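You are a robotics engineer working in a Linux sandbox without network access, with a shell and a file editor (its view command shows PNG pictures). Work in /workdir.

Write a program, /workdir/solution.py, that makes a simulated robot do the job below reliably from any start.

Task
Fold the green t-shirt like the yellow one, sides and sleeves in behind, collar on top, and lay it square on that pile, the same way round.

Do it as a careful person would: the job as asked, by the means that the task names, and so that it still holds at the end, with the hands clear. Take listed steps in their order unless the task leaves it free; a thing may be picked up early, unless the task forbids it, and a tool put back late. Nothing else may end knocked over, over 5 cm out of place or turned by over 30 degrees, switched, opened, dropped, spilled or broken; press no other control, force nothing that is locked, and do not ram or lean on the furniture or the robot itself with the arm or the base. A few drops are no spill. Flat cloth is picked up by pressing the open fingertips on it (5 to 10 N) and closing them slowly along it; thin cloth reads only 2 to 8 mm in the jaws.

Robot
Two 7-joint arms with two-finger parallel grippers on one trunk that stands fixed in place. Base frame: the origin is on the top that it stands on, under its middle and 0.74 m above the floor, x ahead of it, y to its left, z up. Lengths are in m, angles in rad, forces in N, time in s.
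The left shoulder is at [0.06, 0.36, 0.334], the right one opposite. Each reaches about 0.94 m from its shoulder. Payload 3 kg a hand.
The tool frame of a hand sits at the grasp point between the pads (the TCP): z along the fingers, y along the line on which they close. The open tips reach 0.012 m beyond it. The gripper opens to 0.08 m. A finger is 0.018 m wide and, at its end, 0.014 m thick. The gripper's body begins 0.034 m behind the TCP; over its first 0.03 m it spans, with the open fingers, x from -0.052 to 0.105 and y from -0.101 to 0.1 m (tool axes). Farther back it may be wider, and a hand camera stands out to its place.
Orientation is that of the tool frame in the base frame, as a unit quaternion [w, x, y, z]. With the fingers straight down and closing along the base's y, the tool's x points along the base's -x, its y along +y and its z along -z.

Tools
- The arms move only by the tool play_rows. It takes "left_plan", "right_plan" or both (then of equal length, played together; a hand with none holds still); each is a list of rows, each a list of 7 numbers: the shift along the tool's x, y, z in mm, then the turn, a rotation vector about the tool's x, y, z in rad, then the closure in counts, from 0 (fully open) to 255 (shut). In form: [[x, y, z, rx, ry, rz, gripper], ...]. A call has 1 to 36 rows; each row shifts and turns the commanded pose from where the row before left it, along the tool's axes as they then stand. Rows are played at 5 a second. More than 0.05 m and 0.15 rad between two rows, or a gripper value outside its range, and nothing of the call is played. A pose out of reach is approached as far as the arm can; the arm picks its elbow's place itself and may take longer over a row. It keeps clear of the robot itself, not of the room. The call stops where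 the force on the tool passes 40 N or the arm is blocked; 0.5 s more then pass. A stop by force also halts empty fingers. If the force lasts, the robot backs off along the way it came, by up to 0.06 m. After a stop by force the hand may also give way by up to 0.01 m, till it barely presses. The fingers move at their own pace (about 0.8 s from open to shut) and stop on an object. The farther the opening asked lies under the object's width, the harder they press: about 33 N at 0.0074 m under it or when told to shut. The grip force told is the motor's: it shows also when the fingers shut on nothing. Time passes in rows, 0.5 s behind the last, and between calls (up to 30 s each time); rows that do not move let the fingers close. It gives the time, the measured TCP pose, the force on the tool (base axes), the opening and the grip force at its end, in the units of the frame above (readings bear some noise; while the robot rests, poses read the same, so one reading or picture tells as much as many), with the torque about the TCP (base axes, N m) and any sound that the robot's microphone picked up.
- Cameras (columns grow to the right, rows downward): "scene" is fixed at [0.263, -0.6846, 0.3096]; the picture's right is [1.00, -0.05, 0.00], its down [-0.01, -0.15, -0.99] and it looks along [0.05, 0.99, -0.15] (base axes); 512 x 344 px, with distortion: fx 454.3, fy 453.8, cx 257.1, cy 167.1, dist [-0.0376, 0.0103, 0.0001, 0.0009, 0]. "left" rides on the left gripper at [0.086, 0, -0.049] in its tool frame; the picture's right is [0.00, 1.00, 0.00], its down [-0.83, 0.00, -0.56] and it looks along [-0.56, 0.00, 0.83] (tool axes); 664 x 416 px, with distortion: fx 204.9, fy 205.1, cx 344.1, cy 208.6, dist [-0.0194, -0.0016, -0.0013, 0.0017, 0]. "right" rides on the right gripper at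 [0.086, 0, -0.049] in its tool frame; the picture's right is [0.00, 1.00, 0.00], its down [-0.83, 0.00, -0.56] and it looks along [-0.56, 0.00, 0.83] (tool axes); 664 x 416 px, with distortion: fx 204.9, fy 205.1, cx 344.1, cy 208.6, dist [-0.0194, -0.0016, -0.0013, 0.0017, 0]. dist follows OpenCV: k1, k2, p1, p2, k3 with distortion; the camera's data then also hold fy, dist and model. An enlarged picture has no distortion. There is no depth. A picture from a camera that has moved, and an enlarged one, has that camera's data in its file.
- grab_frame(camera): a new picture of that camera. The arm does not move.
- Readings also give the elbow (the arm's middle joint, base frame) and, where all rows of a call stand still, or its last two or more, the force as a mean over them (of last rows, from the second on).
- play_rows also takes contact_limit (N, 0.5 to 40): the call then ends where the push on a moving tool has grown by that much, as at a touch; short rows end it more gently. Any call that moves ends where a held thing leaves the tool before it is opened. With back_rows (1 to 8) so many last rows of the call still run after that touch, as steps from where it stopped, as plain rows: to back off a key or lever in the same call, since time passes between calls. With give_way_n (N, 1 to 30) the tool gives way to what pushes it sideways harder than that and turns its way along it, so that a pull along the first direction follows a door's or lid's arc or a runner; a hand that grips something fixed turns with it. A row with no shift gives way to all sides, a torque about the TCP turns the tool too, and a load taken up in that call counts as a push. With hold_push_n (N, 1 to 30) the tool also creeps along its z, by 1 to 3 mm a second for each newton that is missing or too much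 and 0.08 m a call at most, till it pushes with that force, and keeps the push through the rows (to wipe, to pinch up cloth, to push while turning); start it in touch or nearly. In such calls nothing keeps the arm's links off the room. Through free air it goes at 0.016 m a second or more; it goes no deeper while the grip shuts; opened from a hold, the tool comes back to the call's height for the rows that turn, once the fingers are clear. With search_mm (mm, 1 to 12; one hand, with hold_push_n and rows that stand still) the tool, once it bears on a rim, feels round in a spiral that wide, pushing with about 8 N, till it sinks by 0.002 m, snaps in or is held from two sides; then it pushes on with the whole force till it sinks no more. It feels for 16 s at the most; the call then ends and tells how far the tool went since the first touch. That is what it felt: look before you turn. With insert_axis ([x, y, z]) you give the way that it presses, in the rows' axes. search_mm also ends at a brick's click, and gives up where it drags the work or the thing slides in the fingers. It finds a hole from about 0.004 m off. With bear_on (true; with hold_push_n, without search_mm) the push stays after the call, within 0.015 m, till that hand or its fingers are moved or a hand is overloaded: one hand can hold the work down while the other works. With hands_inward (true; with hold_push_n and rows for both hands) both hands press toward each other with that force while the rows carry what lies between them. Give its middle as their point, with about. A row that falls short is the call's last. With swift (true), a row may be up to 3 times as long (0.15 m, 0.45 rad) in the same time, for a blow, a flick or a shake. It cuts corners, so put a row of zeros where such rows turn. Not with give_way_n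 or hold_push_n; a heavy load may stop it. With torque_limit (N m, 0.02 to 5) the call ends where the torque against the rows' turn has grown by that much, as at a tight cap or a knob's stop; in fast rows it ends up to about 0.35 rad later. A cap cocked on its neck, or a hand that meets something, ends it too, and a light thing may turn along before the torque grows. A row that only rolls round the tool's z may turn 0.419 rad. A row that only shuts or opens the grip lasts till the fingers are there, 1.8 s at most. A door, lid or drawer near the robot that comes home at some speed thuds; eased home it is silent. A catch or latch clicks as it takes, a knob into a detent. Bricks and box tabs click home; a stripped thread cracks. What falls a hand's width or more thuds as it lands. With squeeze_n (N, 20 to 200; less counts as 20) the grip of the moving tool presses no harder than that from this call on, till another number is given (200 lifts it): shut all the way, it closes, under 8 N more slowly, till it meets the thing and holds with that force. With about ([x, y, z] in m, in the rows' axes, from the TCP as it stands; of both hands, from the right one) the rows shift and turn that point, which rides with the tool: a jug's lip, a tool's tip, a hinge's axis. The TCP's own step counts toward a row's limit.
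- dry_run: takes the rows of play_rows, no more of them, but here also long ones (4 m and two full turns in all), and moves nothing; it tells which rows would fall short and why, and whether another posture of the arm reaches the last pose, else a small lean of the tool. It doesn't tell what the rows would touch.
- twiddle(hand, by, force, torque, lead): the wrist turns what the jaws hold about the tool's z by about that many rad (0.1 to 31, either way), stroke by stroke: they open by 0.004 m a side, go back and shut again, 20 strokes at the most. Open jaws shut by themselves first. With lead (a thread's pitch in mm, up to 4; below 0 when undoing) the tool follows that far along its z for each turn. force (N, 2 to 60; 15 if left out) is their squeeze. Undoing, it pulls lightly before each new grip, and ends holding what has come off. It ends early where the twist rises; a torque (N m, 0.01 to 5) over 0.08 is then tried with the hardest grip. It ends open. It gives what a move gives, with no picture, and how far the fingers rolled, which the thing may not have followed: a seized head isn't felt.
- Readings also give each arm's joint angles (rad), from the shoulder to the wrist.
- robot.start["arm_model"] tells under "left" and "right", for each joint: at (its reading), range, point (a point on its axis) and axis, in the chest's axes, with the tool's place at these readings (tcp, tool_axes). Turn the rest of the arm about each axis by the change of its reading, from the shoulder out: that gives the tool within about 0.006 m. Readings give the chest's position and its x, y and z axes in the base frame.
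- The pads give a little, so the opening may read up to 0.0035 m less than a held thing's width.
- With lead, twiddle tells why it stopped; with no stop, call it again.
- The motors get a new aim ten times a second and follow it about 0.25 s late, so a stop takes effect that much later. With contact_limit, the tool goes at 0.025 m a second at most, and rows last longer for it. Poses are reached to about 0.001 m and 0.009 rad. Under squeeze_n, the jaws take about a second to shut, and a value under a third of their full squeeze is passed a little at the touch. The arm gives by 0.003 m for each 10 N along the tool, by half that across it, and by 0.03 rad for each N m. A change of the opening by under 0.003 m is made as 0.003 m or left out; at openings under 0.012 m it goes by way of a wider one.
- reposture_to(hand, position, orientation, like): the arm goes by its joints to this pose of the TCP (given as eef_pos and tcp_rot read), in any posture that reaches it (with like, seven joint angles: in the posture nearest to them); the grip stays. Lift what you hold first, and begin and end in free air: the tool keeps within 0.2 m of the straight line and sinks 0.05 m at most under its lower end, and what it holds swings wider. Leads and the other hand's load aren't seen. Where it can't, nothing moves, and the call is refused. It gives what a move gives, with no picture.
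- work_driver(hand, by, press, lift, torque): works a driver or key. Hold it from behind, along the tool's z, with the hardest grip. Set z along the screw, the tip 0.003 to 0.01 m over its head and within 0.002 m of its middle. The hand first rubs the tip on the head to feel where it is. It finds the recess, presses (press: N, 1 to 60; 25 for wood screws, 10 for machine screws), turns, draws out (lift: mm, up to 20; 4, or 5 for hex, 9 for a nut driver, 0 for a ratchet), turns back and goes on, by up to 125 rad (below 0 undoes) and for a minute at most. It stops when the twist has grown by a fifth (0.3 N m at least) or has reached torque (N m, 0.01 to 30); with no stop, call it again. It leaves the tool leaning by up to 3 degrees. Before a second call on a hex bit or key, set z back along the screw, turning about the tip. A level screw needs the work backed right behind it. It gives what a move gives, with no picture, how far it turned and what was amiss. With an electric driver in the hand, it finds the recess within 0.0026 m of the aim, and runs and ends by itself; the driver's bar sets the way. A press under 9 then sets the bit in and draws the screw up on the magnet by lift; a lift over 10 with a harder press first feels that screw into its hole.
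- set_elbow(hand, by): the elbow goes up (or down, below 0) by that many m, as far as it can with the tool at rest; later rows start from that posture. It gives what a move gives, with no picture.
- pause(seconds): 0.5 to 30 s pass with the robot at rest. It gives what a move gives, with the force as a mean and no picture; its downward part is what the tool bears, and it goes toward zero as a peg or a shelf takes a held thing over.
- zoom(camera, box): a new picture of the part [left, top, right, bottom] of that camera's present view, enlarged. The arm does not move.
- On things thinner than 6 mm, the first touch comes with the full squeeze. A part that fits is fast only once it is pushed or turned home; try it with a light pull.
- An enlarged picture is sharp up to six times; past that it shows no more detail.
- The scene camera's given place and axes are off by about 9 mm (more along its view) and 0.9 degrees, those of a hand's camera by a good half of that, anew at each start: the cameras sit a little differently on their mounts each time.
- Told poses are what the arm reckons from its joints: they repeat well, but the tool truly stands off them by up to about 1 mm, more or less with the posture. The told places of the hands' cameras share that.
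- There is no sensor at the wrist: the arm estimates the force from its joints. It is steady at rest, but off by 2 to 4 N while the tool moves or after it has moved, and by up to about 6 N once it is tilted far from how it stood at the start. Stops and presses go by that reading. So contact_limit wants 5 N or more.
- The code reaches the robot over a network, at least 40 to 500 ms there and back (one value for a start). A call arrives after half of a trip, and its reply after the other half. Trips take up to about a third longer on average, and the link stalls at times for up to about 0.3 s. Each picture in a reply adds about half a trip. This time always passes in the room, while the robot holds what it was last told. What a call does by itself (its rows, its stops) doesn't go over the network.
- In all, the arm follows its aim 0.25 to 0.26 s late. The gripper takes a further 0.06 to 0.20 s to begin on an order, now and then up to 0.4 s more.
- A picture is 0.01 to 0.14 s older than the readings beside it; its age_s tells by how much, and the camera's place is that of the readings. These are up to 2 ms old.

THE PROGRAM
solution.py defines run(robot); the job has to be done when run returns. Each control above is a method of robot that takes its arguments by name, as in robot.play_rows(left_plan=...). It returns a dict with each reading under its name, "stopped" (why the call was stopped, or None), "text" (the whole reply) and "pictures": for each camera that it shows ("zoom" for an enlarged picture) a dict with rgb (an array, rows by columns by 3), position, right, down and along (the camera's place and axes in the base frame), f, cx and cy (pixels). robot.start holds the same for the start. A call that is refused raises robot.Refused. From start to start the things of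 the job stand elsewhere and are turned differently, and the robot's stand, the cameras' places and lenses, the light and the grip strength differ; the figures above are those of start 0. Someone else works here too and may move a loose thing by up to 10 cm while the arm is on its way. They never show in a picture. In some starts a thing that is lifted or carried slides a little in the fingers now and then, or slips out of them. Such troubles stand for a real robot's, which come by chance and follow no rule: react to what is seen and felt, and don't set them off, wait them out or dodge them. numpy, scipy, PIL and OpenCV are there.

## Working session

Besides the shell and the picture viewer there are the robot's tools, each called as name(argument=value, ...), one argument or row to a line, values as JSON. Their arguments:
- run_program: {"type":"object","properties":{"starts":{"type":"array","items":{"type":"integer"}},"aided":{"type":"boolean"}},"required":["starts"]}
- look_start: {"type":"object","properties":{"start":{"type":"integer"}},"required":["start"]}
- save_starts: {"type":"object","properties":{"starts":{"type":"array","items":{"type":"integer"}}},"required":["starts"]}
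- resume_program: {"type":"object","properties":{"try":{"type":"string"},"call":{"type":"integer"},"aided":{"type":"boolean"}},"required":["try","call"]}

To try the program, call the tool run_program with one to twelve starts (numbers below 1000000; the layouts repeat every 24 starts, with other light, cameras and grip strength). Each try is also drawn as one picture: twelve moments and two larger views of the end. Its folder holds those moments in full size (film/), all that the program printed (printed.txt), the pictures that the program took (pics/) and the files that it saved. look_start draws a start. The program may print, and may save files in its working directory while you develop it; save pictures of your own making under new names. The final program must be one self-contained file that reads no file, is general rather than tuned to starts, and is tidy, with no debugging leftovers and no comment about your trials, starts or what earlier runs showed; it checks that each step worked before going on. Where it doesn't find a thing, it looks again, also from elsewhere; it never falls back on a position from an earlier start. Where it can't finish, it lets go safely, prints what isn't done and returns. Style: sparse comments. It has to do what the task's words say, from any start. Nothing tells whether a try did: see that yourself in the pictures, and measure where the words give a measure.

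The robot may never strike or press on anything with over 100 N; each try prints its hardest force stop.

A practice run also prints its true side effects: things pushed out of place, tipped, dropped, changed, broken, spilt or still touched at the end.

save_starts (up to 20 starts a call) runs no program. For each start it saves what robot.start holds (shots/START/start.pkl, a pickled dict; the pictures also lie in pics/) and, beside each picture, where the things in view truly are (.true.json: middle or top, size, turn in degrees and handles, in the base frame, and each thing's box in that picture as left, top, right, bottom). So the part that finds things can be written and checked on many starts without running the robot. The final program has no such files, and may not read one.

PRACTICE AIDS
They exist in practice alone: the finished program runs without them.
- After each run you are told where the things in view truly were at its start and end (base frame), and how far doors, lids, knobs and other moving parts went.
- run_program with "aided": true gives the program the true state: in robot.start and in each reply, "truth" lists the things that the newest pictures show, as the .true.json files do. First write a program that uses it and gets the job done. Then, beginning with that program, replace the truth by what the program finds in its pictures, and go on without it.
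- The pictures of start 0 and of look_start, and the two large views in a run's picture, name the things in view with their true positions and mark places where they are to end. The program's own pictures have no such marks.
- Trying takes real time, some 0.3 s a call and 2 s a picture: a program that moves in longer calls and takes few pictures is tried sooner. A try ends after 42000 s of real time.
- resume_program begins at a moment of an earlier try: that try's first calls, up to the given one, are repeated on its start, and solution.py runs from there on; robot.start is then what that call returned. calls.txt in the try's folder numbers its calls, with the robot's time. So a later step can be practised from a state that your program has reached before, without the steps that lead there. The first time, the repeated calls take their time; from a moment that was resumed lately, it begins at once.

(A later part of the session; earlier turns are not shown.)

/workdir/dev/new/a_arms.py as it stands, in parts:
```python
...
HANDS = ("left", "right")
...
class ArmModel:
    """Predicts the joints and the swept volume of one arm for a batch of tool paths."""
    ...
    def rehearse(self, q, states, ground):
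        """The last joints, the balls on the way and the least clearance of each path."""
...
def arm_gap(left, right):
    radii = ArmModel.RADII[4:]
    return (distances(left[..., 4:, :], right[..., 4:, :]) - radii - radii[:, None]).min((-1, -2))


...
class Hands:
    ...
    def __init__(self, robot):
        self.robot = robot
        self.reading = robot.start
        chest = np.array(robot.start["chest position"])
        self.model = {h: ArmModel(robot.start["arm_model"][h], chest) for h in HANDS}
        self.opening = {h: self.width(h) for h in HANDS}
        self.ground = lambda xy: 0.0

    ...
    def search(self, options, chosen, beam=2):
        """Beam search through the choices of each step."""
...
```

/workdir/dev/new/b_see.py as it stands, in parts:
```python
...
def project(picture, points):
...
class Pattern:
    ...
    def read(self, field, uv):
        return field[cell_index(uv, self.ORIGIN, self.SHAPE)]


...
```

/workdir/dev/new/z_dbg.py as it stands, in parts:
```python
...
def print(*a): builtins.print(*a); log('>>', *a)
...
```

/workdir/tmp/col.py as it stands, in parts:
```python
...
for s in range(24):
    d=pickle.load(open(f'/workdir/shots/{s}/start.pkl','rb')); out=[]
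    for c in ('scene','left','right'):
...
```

View /workdir/runs/017_start7/film.png

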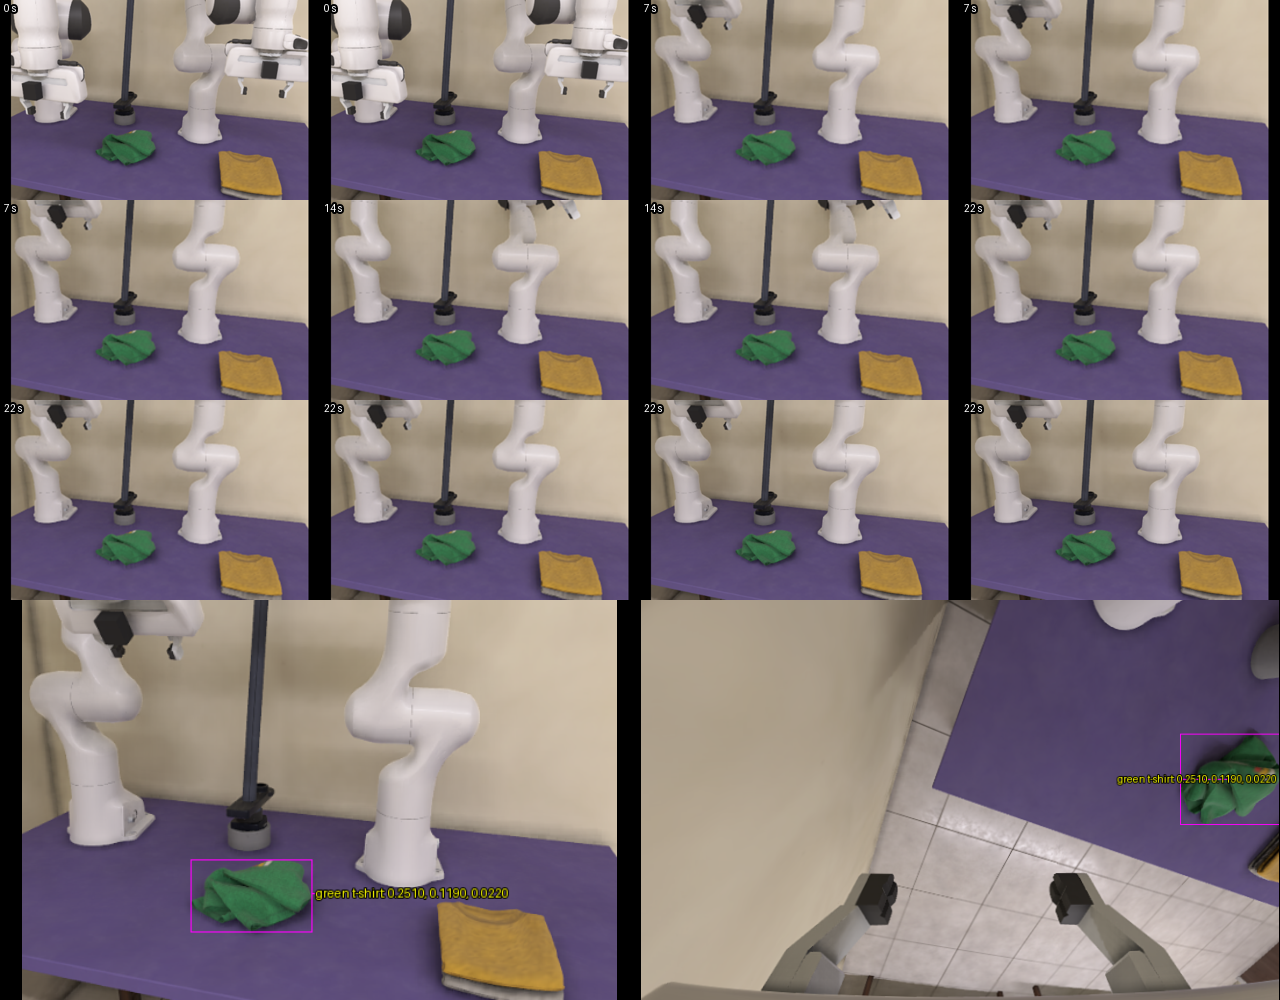

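```bash
cd /workdir; python3 - <<'E'
import pickle,numpy as np,glob
np.set_printoptions(precision=3,suppress=True,linewidth=200)
for s in range(24):
    d=pickle.load(open(f'shots/{s}/start.pkl','rb')); p=d['pictures']['scene']; print(s,np.array(p['position']),np.array(p['along']),'%.0f'%p['f'],p['rgb'].shape[:2], np.round(d['left_eef_pos'],2),np.round(d['right_eef_pos'],2), np.round(d['chest position'],3))
E
```

```text
0 [ 0.263 -0.685  0.31 ] [ 0.049  0.987 -0.151] 454 (344, 512) [0.51 0.25 0.26] [ 0.55 -0.09  0.29] [-0.     0.     0.334]
1 [1.402 0.333 0.691] [-0.889 -0.253 -0.381] 454 (344, 512) [0.56 0.37 0.34] [ 0.63 -0.19  0.29] [-0.    -0.     0.334]
2 [1.124 0.245 0.429] [-0.923 -0.286 -0.259] 454 (344, 512) [0.53 0.31 0.35] [ 0.65 -0.17  0.28] [-0.     0.     0.334]
3 [1.037 0.157 0.402] [-0.963 -0.123 -0.242] 454 (344, 512) [0.45 0.33 0.32] [ 0.52 -0.16  0.27] [0.    0.    0.334]
4 [1.178 0.136 0.436] [-0.963 -0.106 -0.246] 454 (344, 512) [0.56 0.33 0.33] [ 0.68 -0.16  0.31] [0.    0.    0.334]
5 [ 0.821 -0.561  0.455] [-0.552  0.782 -0.29 ] 454 (344, 512) [0.59 0.32 0.27] [ 0.67 -0.15  0.27] [0.    0.    0.334]
6 [ 1.11  -0.001  0.366] [-0.966  0.173 -0.193] 454 (344, 512) [0.51 0.38 0.3 ] [ 0.59 -0.11  0.33] [-0.    -0.     0.334]
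7 [1.076 0.418 0.487] [-0.924 -0.229 -0.306] 454 (344, 512) [0.41 0.53 0.32] [0.58 0.03 0.27] [-0.    -0.     0.334]
8 [ 0.866 -0.491  0.475] [-0.605  0.728 -0.323] 454 (344, 512) [0.56 0.4  0.29] [ 0.67 -0.12  0.31] [ 0.    -0.     0.334]
9 [1.09  0.022 0.389] [-0.956 -0.206 -0.208] 454 (344, 512) [0.58 0.09 0.34] [ 0.44 -0.38  0.31] [ 0.    -0.     0.334]
10 [1.165 0.197 0.452] [-0.951 -0.16  -0.264] 407 (344, 512) [0.54 0.39 0.34] [ 0.66 -0.18  0.26] [-0.     0.     0.334]
11 [ 1.044 -0.477  0.506] [-0.823  0.457 -0.337] 454 (344, 512) [0.63 0.07 0.26] [ 0.5  -0.43  0.31] [0.    0.    0.334]
12 [1.168 0.129 0.348] [-0.966 -0.2   -0.164] 454 (344, 512) [0.47 0.23 0.35] [ 0.65 -0.19  0.36] [-0.    -0.     0.334]
13 [1.13  0.045 0.32 ] [-0.972 -0.19  -0.137] 454 (344, 512) [0.64 0.1  0.29] [ 0.47 -0.31  0.29] [ 0.    -0.     0.334]
14 [ 1.103 -0.106  0.539] [-0.895  0.253 -0.367] 454 (344, 512) [0.49 0.34 0.32] [ 0.67 -0.15  0.29] [-0.    -0.     0.334]
15 [ 0.66  -0.556  0.425] [-0.49   0.825 -0.282] 454 (344, 512) [0.48 0.31 0.3 ] [ 0.52 -0.14  0.25] [-0.    -0.     0.334]
16 [1.002 0.203 0.474] [-0.932 -0.171 -0.319] 454 (344, 512) [0.56 0.3  0.26] [ 0.54 -0.09  0.3 ] [-0.    -0.     0.334]
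17 [ 1.07  -0.324  0.441] [-0.915  0.306 -0.262] 454 (344, 512) [0.61 0.07 0.28] [ 0.49 -0.36  0.34] [0.    0.    0.334]
18 [1.091 0.148 0.465] [-0.954 -0.055 -0.296] 422 (344, 512) [0.55 0.38 0.27] [ 0.58 -0.14  0.29] [ 0.    -0.     0.334]
19 [ 0.686 -0.51   0.462] [-0.513  0.795 -0.324] 454 (344, 512) [0.51 0.29 0.33] [ 0.54 -0.1   0.3 ] [-0.     0.     0.334]
20 [1.104 0.036 0.361] [-0.982  0.014 -0.187] 454 (344, 512) [0.47 0.3  0.28] [ 0.57 -0.17  0.35] [0.    0.    0.334]
21 [ 1.089 -0.368  0.496] [-0.826  0.467 -0.315] 454 (344, 512) [0.68 0.18 0.28] [ 0.46 -0.31  0.26] [0.    0.    0.334]
22 [ 0.298 -0.698  0.448] [ 0.033  0.955 -0.295] 441 (344, 512) [0.55 0.39 0.27] [ 0.57 -0.18  0.28] [-0.    -0.     0.334]
23 [ 0.826 -0.455  0.35 ] [-0.672  0.718 -0.184] 454 (344, 512) [0.49 0.27 0.27] [ 0.54 -0.08  0.36] [-0.     0.     0.334]
```

```bash
cd /workdir; python3 - <<'E'
import pickle,numpy as np,cv2,sys,os
os.chdir('tmp'); exec(open('/workdir/dev/new/a_arms.py').read()); exec(open('/workdir/dev/new/b_see.py').read())
ims=[]
for s in (7,9,0):
    p,_=pickle.load(open(f'/workdir/runs/017_start{s}/p01_wide.pkl','rb'))
    X,Y=np.meshgrid(np.arange(-0.35,0.8,0.004),np.arange(-1.2,1.2,0.004),indexing='ij')
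    uv=project(p,np.dstack([X,Y,0*X])).astype(np.float32); im=cv2.remap(p['rgb'],uv[...,0],uv[...,1],cv2.INTER_LINEAR)[:,:,::-1].copy()
    for y in np.arange(-1,1.1,0.2): cv2.putText(im,'%.1f'%y,(int((y+1.2)/0.004)-10,280),0,0.4,(0,0,255),1); cv2.line(im,(int((y+1.2)/0.004),240),(int((y+1.2)/0.004),265),(0,0,255))
    ims.append(np.hstack([im,cv2.resize(p['rgb'][:,:,::-1],(460,im.shape[0]))]))
cv2.imwrite('a.png',np.vstack(ims))
import re,collections
rows=[]
for s in (0,1,2,3,4,5,7,9,11,13,14,15):
    d=pickle.load(open(f'/workdir/shots/{s}/start.pkl','rb')); M={h:ArmModel(d['arm_model'][h],np.array(d['chest position'])) for h in HANDS}
    for n,(S,text,q) in enumerate(pickle.load(open(f'/workdir/runs/017_start{s}/dry.pkl','rb'))):
        B={}; 
        for h in HANDS:
            _,b,m=M[h].rehearse(q[h][None],S[h][None,1:],lambda xy:-1); B[h]=(b[0],m[0])
        gap=arm_gap(B['left'][0],B['right'][0]); sep=np.linalg.norm(S['left'][1:,:2]-S['right'][1:,:2],axis=1)
        for line in text.split('\n'):
            m=re.search(r'(\w+) hand would fall short: row ([\d, ]+) \(row (\d+): ([^;]*);',line)
            if m: r=int(m[3])-1; rows.append((m[4],n%3==2,r+1,gap[r],sep[r],B[m[1]][1][r],m[1],len(m[2].split(','))))
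            else: rows.append((line[:30],n%3==2,32,gap[-1],sep[-1],min(B[h][1].min() for h in HANDS),'',0))
for k,v in collections.Counter((r[0],r[1]) for r in rows).items():
    a=np.array([r[2:6] for r in rows if (r[0],r[1])==k],float); print(k,v,'row',np.percentile(a[:,0],[0,10,50,90,100]),'gap',np.percentile(a[:,1],[0,10,50,90,100]).round(3),'sep',np.percentile(a[:,2],[0,10,50,90,100]).round(3),'margin',np.percentile(a[:,3],[0,10,50,90,100]).round(3))
E
```

```text
Traceback (most recent call last):
  File "<stdin>", line 22, in <module>
IndexError: index 13 is out of bounds for axis 0 with size 7
```

View /workdir/tmp/a.png

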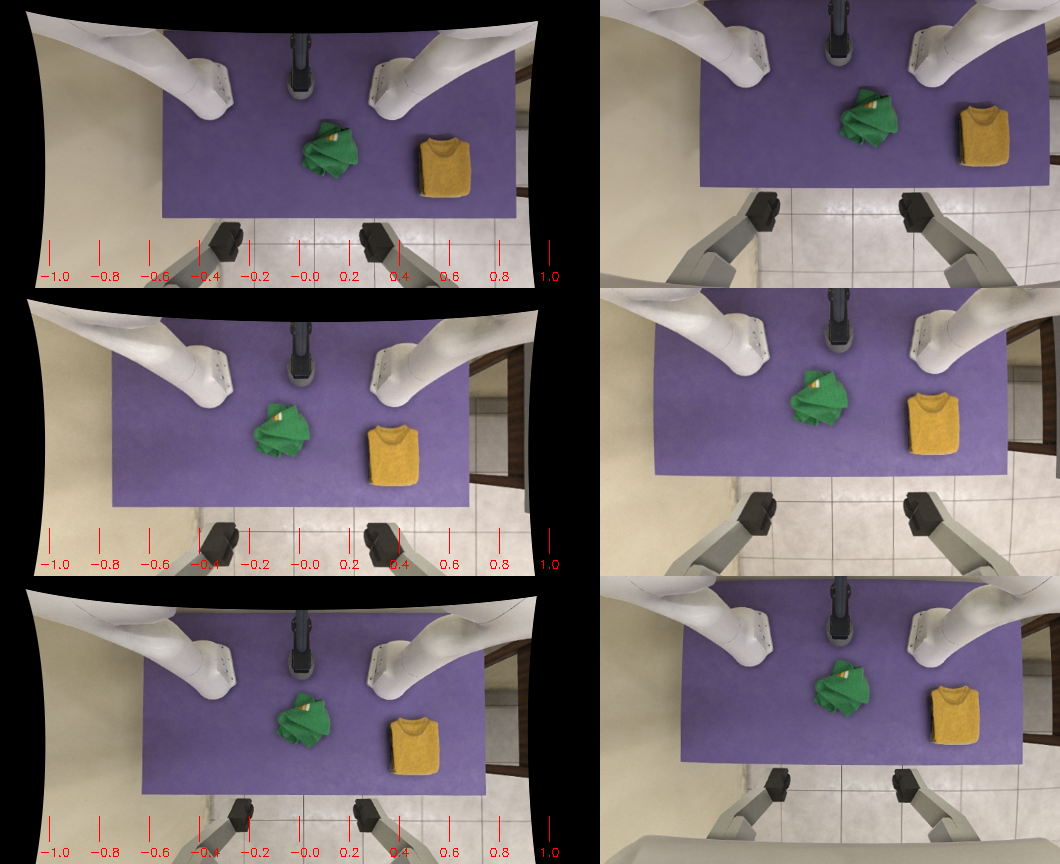

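```bash
cd /workdir; cat > tmp/dry.py <<'E'
import pickle,numpy as np,cv2,sys,os
exec(open('/workdir/dev/new/a_arms.py').read())
import re,collections
rows=[]
for s in (0,1,2,3,4,5,7,9,11,13,14,15):
    d=pickle.load(open(f'/workdir/shots/{s}/start.pkl','rb')); M={h:ArmModel(d['arm_model'][h],np.array(d['chest position'])) for h in HANDS}
    for n,(S,text,q) in enumerate(pickle.load(open(f'/workdir/runs/017_start{s}/dry.pkl','rb'))):
        B={}; 
        for h in HANDS:
            _,b,m=M[h].rehearse(q[h][None],S[h][None,1:],lambda xy:-1); B[h]=(b[0],m[0])
        gap=arm_gap(B['left'][0],B['right'][0]); sep=np.linalg.norm(S['left'][1:,:2]-S['right'][1:,:2],axis=1)
        for line in text.split('\n'):
            m=re.search(r'(\w+) hand would fall short: row ([\d, ]+) \(row (\d+): ([^;]*);',line)
            if m: r=int(m[3])-1; rows.append((m[4],n%3==2,r+1,gap[r],sep[r],B[m[1]][1].min(),m[1],len(m[2].split(',')),S['left'][-1,0]>S['right'][-1,0],S[m[1]][r+1]))
            else: rows.append((line[:30],n%3==2,32,gap[-1],sep[-1],min(B[h][1].min() for h in HANDS),'',0,0,0))
for k,v in collections.Counter((r[0],r[1]) for r in rows).items():
    a=np.array([r[2:6] for r in rows if (r[0],r[1])==k],float); print(k,v,'\n  row',np.percentile(a[:,0],[0,10,50,90,100]),'gap',np.percentile(a[:,1],[0,10,50,90,100]).round(3),'sep',np.percentile(a[:,2],[0,10,50,90,100]).round(3),'margin',np.percentile(a[:,3],[0,10,50,90,100]).round(3))
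np.set_printoptions(precision=2,suppress=True)
for r in [r for r in rows if 'body' in r[0] or 'other' in r[0] and r[2]<26][:24]: print(r[0][-12:],r[1:3],'%.3f %.3f %.3f'%r[3:6],r[6:8],r[-1])
E
python3 tmp/dry.py
```

```text
("the arm would meet the robot's body", False) 39 
  row [ 9. 10. 14. 14. 14.] gap [0.046 0.071 0.127 0.157 0.189] sep [0.212 0.22  0.24  0.308 0.37 ] margin [-2.138 -1.198 -0.608 -0.42  -0.264]
('every row is in reach', False) 258 
  row [32. 32. 32. 32. 32.] gap [-0.111 -0.083 -0.06  -0.016 -0.005] sep [0.06 0.06 0.06 0.06 0.06] margin [-0.894 -0.362 -0.044  0.016  0.036]
('every row is in reach', True) 74 
  row [32. 32. 32. 32. 32.] gap [-0.142 -0.109 -0.078 -0.036 -0.015] sep [0.06 0.06 0.06 0.06 0.06] margin [-0.042  0.013  0.032  0.048  0.05 ]
('joint 2, 4 at its end (1 is at the shoulder)', False) 11 
  row [ 9.  9.  9. 10. 11.] gap [0.056 0.101 0.156 0.163 0.191] sep [0.253 0.301 0.351 0.355 0.365] margin [-1.867 -1.74  -1.12  -1.04  -0.949]
('the arm is stretched', True) 97 
  row [ 6.  8. 14. 28. 32.] gap [-0.094 -0.041  0.074  0.193  0.265] sep [0.06  0.1   0.24  0.5   0.502] margin [-2.603 -1.83  -0.975 -0.248 -0.006]
('the arm would meet the other arm', False) 52 
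  row [16. 22. 29. 31. 32.] gap [-0.087 -0.078 -0.049 -0.001  0.009] sep [0.06 0.07 0.09 0.16 0.22] margin [-1.633 -0.338  0.019  0.05   0.05 ]
('the arm would meet the other arm', True) 22 
  row [23.  24.1 29.  32.  32. ] gap [-0.08  -0.06  -0.049 -0.026 -0.022] sep [0.06  0.06  0.09  0.139 0.15 ] margin [-0.02  -0.001  0.037  0.048  0.049]
("the arm would meet the robot's body", True) 1 
  row [30. 30. 30. 30. 30.] gap [-0.062 -0.062 -0.062 -0.062 -0.062] sep [0.08 0.08 0.08 0.08 0.08] margin [0. 0. 0. 0. 0.]
robot's body (False, 14) 0.046 0.240 -0.377 ('right', 1) [ 0.28 -0.04  0.03 -0.15 -0.38  0.05  0.04]
he other arm (False, 25) -0.034 0.130 -0.576 ('left', 1) [ 0.37 -0.    0.03  0.06 -0.25  0.14  0.04]
robot's body (False, 13) 0.105 0.213 -0.747 ('right', 20) [ 0.27 -0.09  0.07 -0.12 -0.38  0.05  0.04]
robot's body (False, 14) 0.074 0.240 -0.493 ('left', 1) [ 0.28  0.04  0.03 -0.11 -0.38  0.04  0.04]
robot's body (False, 14) 0.075 0.240 -0.560 ('right', 1) [ 0.3  -0.04  0.03  0.01 -0.38 -0.16  0.04]
robot's body (False, 9) 0.177 0.354 -2.138 ('right', 24) [ 0.34 -0.26  0.24  0.11 -0.38 -0.04  0.04]
he other arm (False, 16) -0.012 0.220 0.013 ('left', 1) [0.25 0.   0.03 0.1  0.   0.   0.04]
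robot's body (False, 13) 0.131 0.212 -0.607 ('left', 1) [ 0.25  0.07  0.07  0.08 -0.38 -0.03  0.04]
robot's body (False, 14) 0.129 0.240 -0.593 ('right', 1) [ 0.24 -0.04  0.03 -0.12 -0.25 -0.12  0.04]
robot's body (False, 14) 0.071 0.240 -0.875 ('right', 19) [ 0.29 -0.07  0.03 -0.09 -0.38  0.03  0.04]
robot's body (False, 13) 0.112 0.217 -0.640 ('right', 1) [ 0.28 -0.08  0.07 -0.06 -0.38  0.02  0.04]
robot's body (False, 13) 0.145 0.224 -0.884 ('right', 20) [ 0.29 -0.07  0.07 -0.02 -0.38 -0.14  0.04]
robot's body (False, 14) 0.125 0.240 -0.543 ('right', 1) [ 0.23 -0.06  0.03  0.14 -0.25 -0.03  0.04]
he other arm (False, 25) 0.007 0.130 -0.132 ('left', 1) [ 0.35  0.05  0.03 -0.06 -0.12  0.01  0.04]
he other arm (False, 22) 0.004 0.160 0.018 ('left', 1) [ 0.31 -0.01  0.03 -0.09  0.    0.    0.04]
he other arm (False, 22) 0.006 0.160 0.013 ('left', 1) [ 0.29  0.01  0.03 -0.1   0.    0.    0.04]
robot's body (False, 13) 0.142 0.227 -0.452 ('right', 1) [ 0.26 -0.07  0.07  0.13 -0.38 -0.05  0.04]
robot's body (False, 14) 0.082 0.240 -0.264 ('left', 1) [ 0.23  0.01  0.03  0.01 -0.38 -0.    0.04]
robot's body (False, 13) 0.133 0.218 -0.481 ('right', 1) [ 0.25 -0.07  0.07  0.02 -0.38 -0.01  0.04]
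he other arm (True, 24) -0.055 0.140 0.048 ('left', 1) [ 0.33  0.51  0.18 -1.57  0.85 -0.13  0.04]
robot's body (False, 14) 0.093 0.240 -0.938 ('right', 19) [ 0.23 -0.05  0.03 -0.03 -0.38  0.01  0.04]
robot's body (False, 9) 0.161 0.341 -1.184 ('right', 24) [ 0.35 -0.25  0.24 -0.12 -0.38 -0.1   0.04]
robot's body (True, 30) -0.062 0.080 0.000 ('left', 3) [ 0.26  0.47  0.25 -1.57  0.25  0.    0.04]
he other arm (False, 19) -0.040 0.190 -0.015 ('left', 1) [ 0.24 -0.03  0.03  0.11 -0.12 -0.01  0.04]
```

```bash
cd /workdir; cat dev/fits.py | head -40; ls runs/011_start3/*.pkl runs/010_start3/*.pkl; tail -12 runs/011_start3/log.txt | cut -c1-260
```

```text
import sys,glob,pickle,time
for f in ('a_arms','b_see'): exec(open(f'/workdir/dev/new/{f}.py').read())
def draw(rgb,sh,F,label,t=None,k=0.9):
    im=rgb[:,:,::-1].copy(); px=lambda xy:np.round((np.asarray(xy)-MAP_ORIGIN)/CELL)[...,::-1].astype(np.int32)
    if F:
        cv2.polylines(im,[px(F.frame.table(mirrored(np.r_[TOP_LINE,SIDE_LINE,HEM_LINE])))],True,(255,255,255),1)
    if sh:
        for p in px(sh.print)[::6]: im[p[1],p[0]]=(255,0,0)
    if t:
        for c,col in zip(t['own_corners']+[t['neck']],[(0,0,255),(0,140,255),(255,255,0),(255,100,0),(255,255,255)]): cv2.circle(im,tuple(px(c[:2])),3,col,-1)
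    im=cv2.resize(im[40:320,170:490],None,fx=k,fy=k,interpolation=cv2.INTER_AREA)
    for i,l in enumerate(label): cv2.putText(im,l,(3,13+14*i),0,0.42,(255,255,255),1)
    return im
def sheet(ims,c,name='/workdir/tmp/a.png'):
    while len(ims)%c: ims.append(0*ims[0])
    cv2.imwrite(name,np.vstack([np.hstack(ims[i:i+c]) for i in range(0,len(ims),c)]))
if __name__=='__main__':
    ims=[]
    for f in sum([sorted(glob.glob('/workdir/runs/'+a)) for a in sys.argv[1:]],[]):
        p,t=pickle.load(open(f,'rb')); rgb=plan_view(p,0.005)
        try: sh=Shirt(rgb)
        except Trouble: continue
        if sh.area<0.045: continue
        t0=time.time(); F=Fit(sh)
        ims.append(draw(rgb,sh,F,[f.split('runs/')[1][:-8].replace('start','')+' A%.3f p%.2f'%(sh.area,sh.print_share),'q%.2f t%.2f s%.2f h%.2f c%.2f'%(F.quality,F.top,F.sides,F.hem,F.collar)],t))
    print(time.time()-t0); sheet(ims,5)
runs/011_start3/p01_scene.pkl
runs/011_start3/p02_scene.pkl
runs/011_start3/p03_top.pkl
runs/011_start3/state.pkl
  t=83.7 real=99 n=4 hold_push_n l:[0.438 0.059 0.015] miss=0.005 w=0.0396 F=[-2.7  1.5  8.5] q=[ 0.4  0.5  0.2  2.4 -0.3  0.3 -0.9] r:[ 0.387 -0.178  0.015] miss=0.005 w=0.0381 F=[-1.5 -4.4 13.4] q=[ 0.1  0.4  0.2  2.7 -0.8  0.1 -0.2]
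  t=90.7 real=437 n=7 hold_push_n l:[0.439 0.058 0.015] miss=0.001 w=0.0056 F=[-0.9  0.4  7.8] q=[ 0.4  0.5  0.2  2.4 -0.3  0.3 -0.9] r:[ 0.387 -0.178  0.015] miss=0.000 w=0.0059 F=[ 3.5 -3.3  8.2] q=[ 0.1  0.4  0.2  2.7 -0.8  0.1 -0.2]
plan 1 cost 0.00 margin 0.028 right joints
  t=93.7 real=514 n=12 swift l:[0.3   0.125 0.426] miss=0.004 w=0.0033 F=[ 1.2  0.7 -1.8] q=[ 0.3 -0.5  0.2  2.3  0.3  1.7 -1.1] r:[ 0.3   -0.126  0.428] miss=0.002 w=0.0056 F=[ 1.3 -4.3  0. ] q=[-0.  -0.6  0.5  2.3  0.4  1.8 -1.2]
pic 1 scene {'own_corners': [[0.309, -0.144, 0.397], [0.308, 0.14, 0.393], [0.302, 0.168, 0.108], [0.31, -0.158, 0.116]], 'neck': [0.3, 0.002, 0.036], 'lies_open': 0.15}
plan 1 cost 0.00 margin 0.011 right wall
  t=98.0 real=619 n=18  l:[0.483 0.124 0.019] miss=0.002 w=0.0033 F=[-1.3 -0.9  0.5] q=[ 0.3  0.5  0.1  2.4 -0.2  0.3 -0.9] r:[ 0.485 -0.127  0.019] miss=0.001 w=0.0052 F=[ 1.9 -1.1  0.1] q=[ 0.   0.5  0.4  2.4 -0.6  0.3 -0.6]
pic 2 scene {'own_corners': [[0.503, -0.149, 0.002], [0.508, 0.137, 0.001], [0.216, 0.153, 0.001], [0.223, -0.164, 0.001]], 'neck': [0.115, 0.001, 0.002], 'lies_open': 0.84}
  t=105.5 real=759 n=9 hold_push_n l:[0.484 0.123 0.015] miss=0.004 w=0.0396 F=[ 0.4 -0.7  3.8] q=[ 0.3  0.5  0.1  2.4 -0.2  0.3 -0.9] r:[ 0.485 -0.127  0.015] miss=0.004 w=0.0400 F=[ 4.  -0.6  4.8] q=[ 0.   0.5  0.4  2.4 -0.6  0.3 -0.6]
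plan 1 cost 0.00 margin 0.042 right joints
  t=107.9 real=775 n=9 swift l:[0.365 0.001 0.46 ] miss=0.002 w=0.0396 F=[ 1.6  0.9 -1.8] q=[ 0.4 -0.   0.3  1.7  0.4  1.9  0.7] r:[ 0.437 -0.499  0.329] miss=0.003 w=0.0403 F=[ 0.8 -2.4  1.6] q=[-0.6 -0.3  0.3  2.4 -0.1  1.3 -0.7]
pic 3 top {'own_corners': [[0.501, -0.149, 0.002], [0.523, 0.137, 0.001], [0.217, 0.153, 0.001], [0.223, -0.164, 0.001]], 'neck': [0.115, 0.001, 0.002], 'lies_open': 0.86}ls: cannot access 'runs/010_start3/*.pkl': No such file or directory
```

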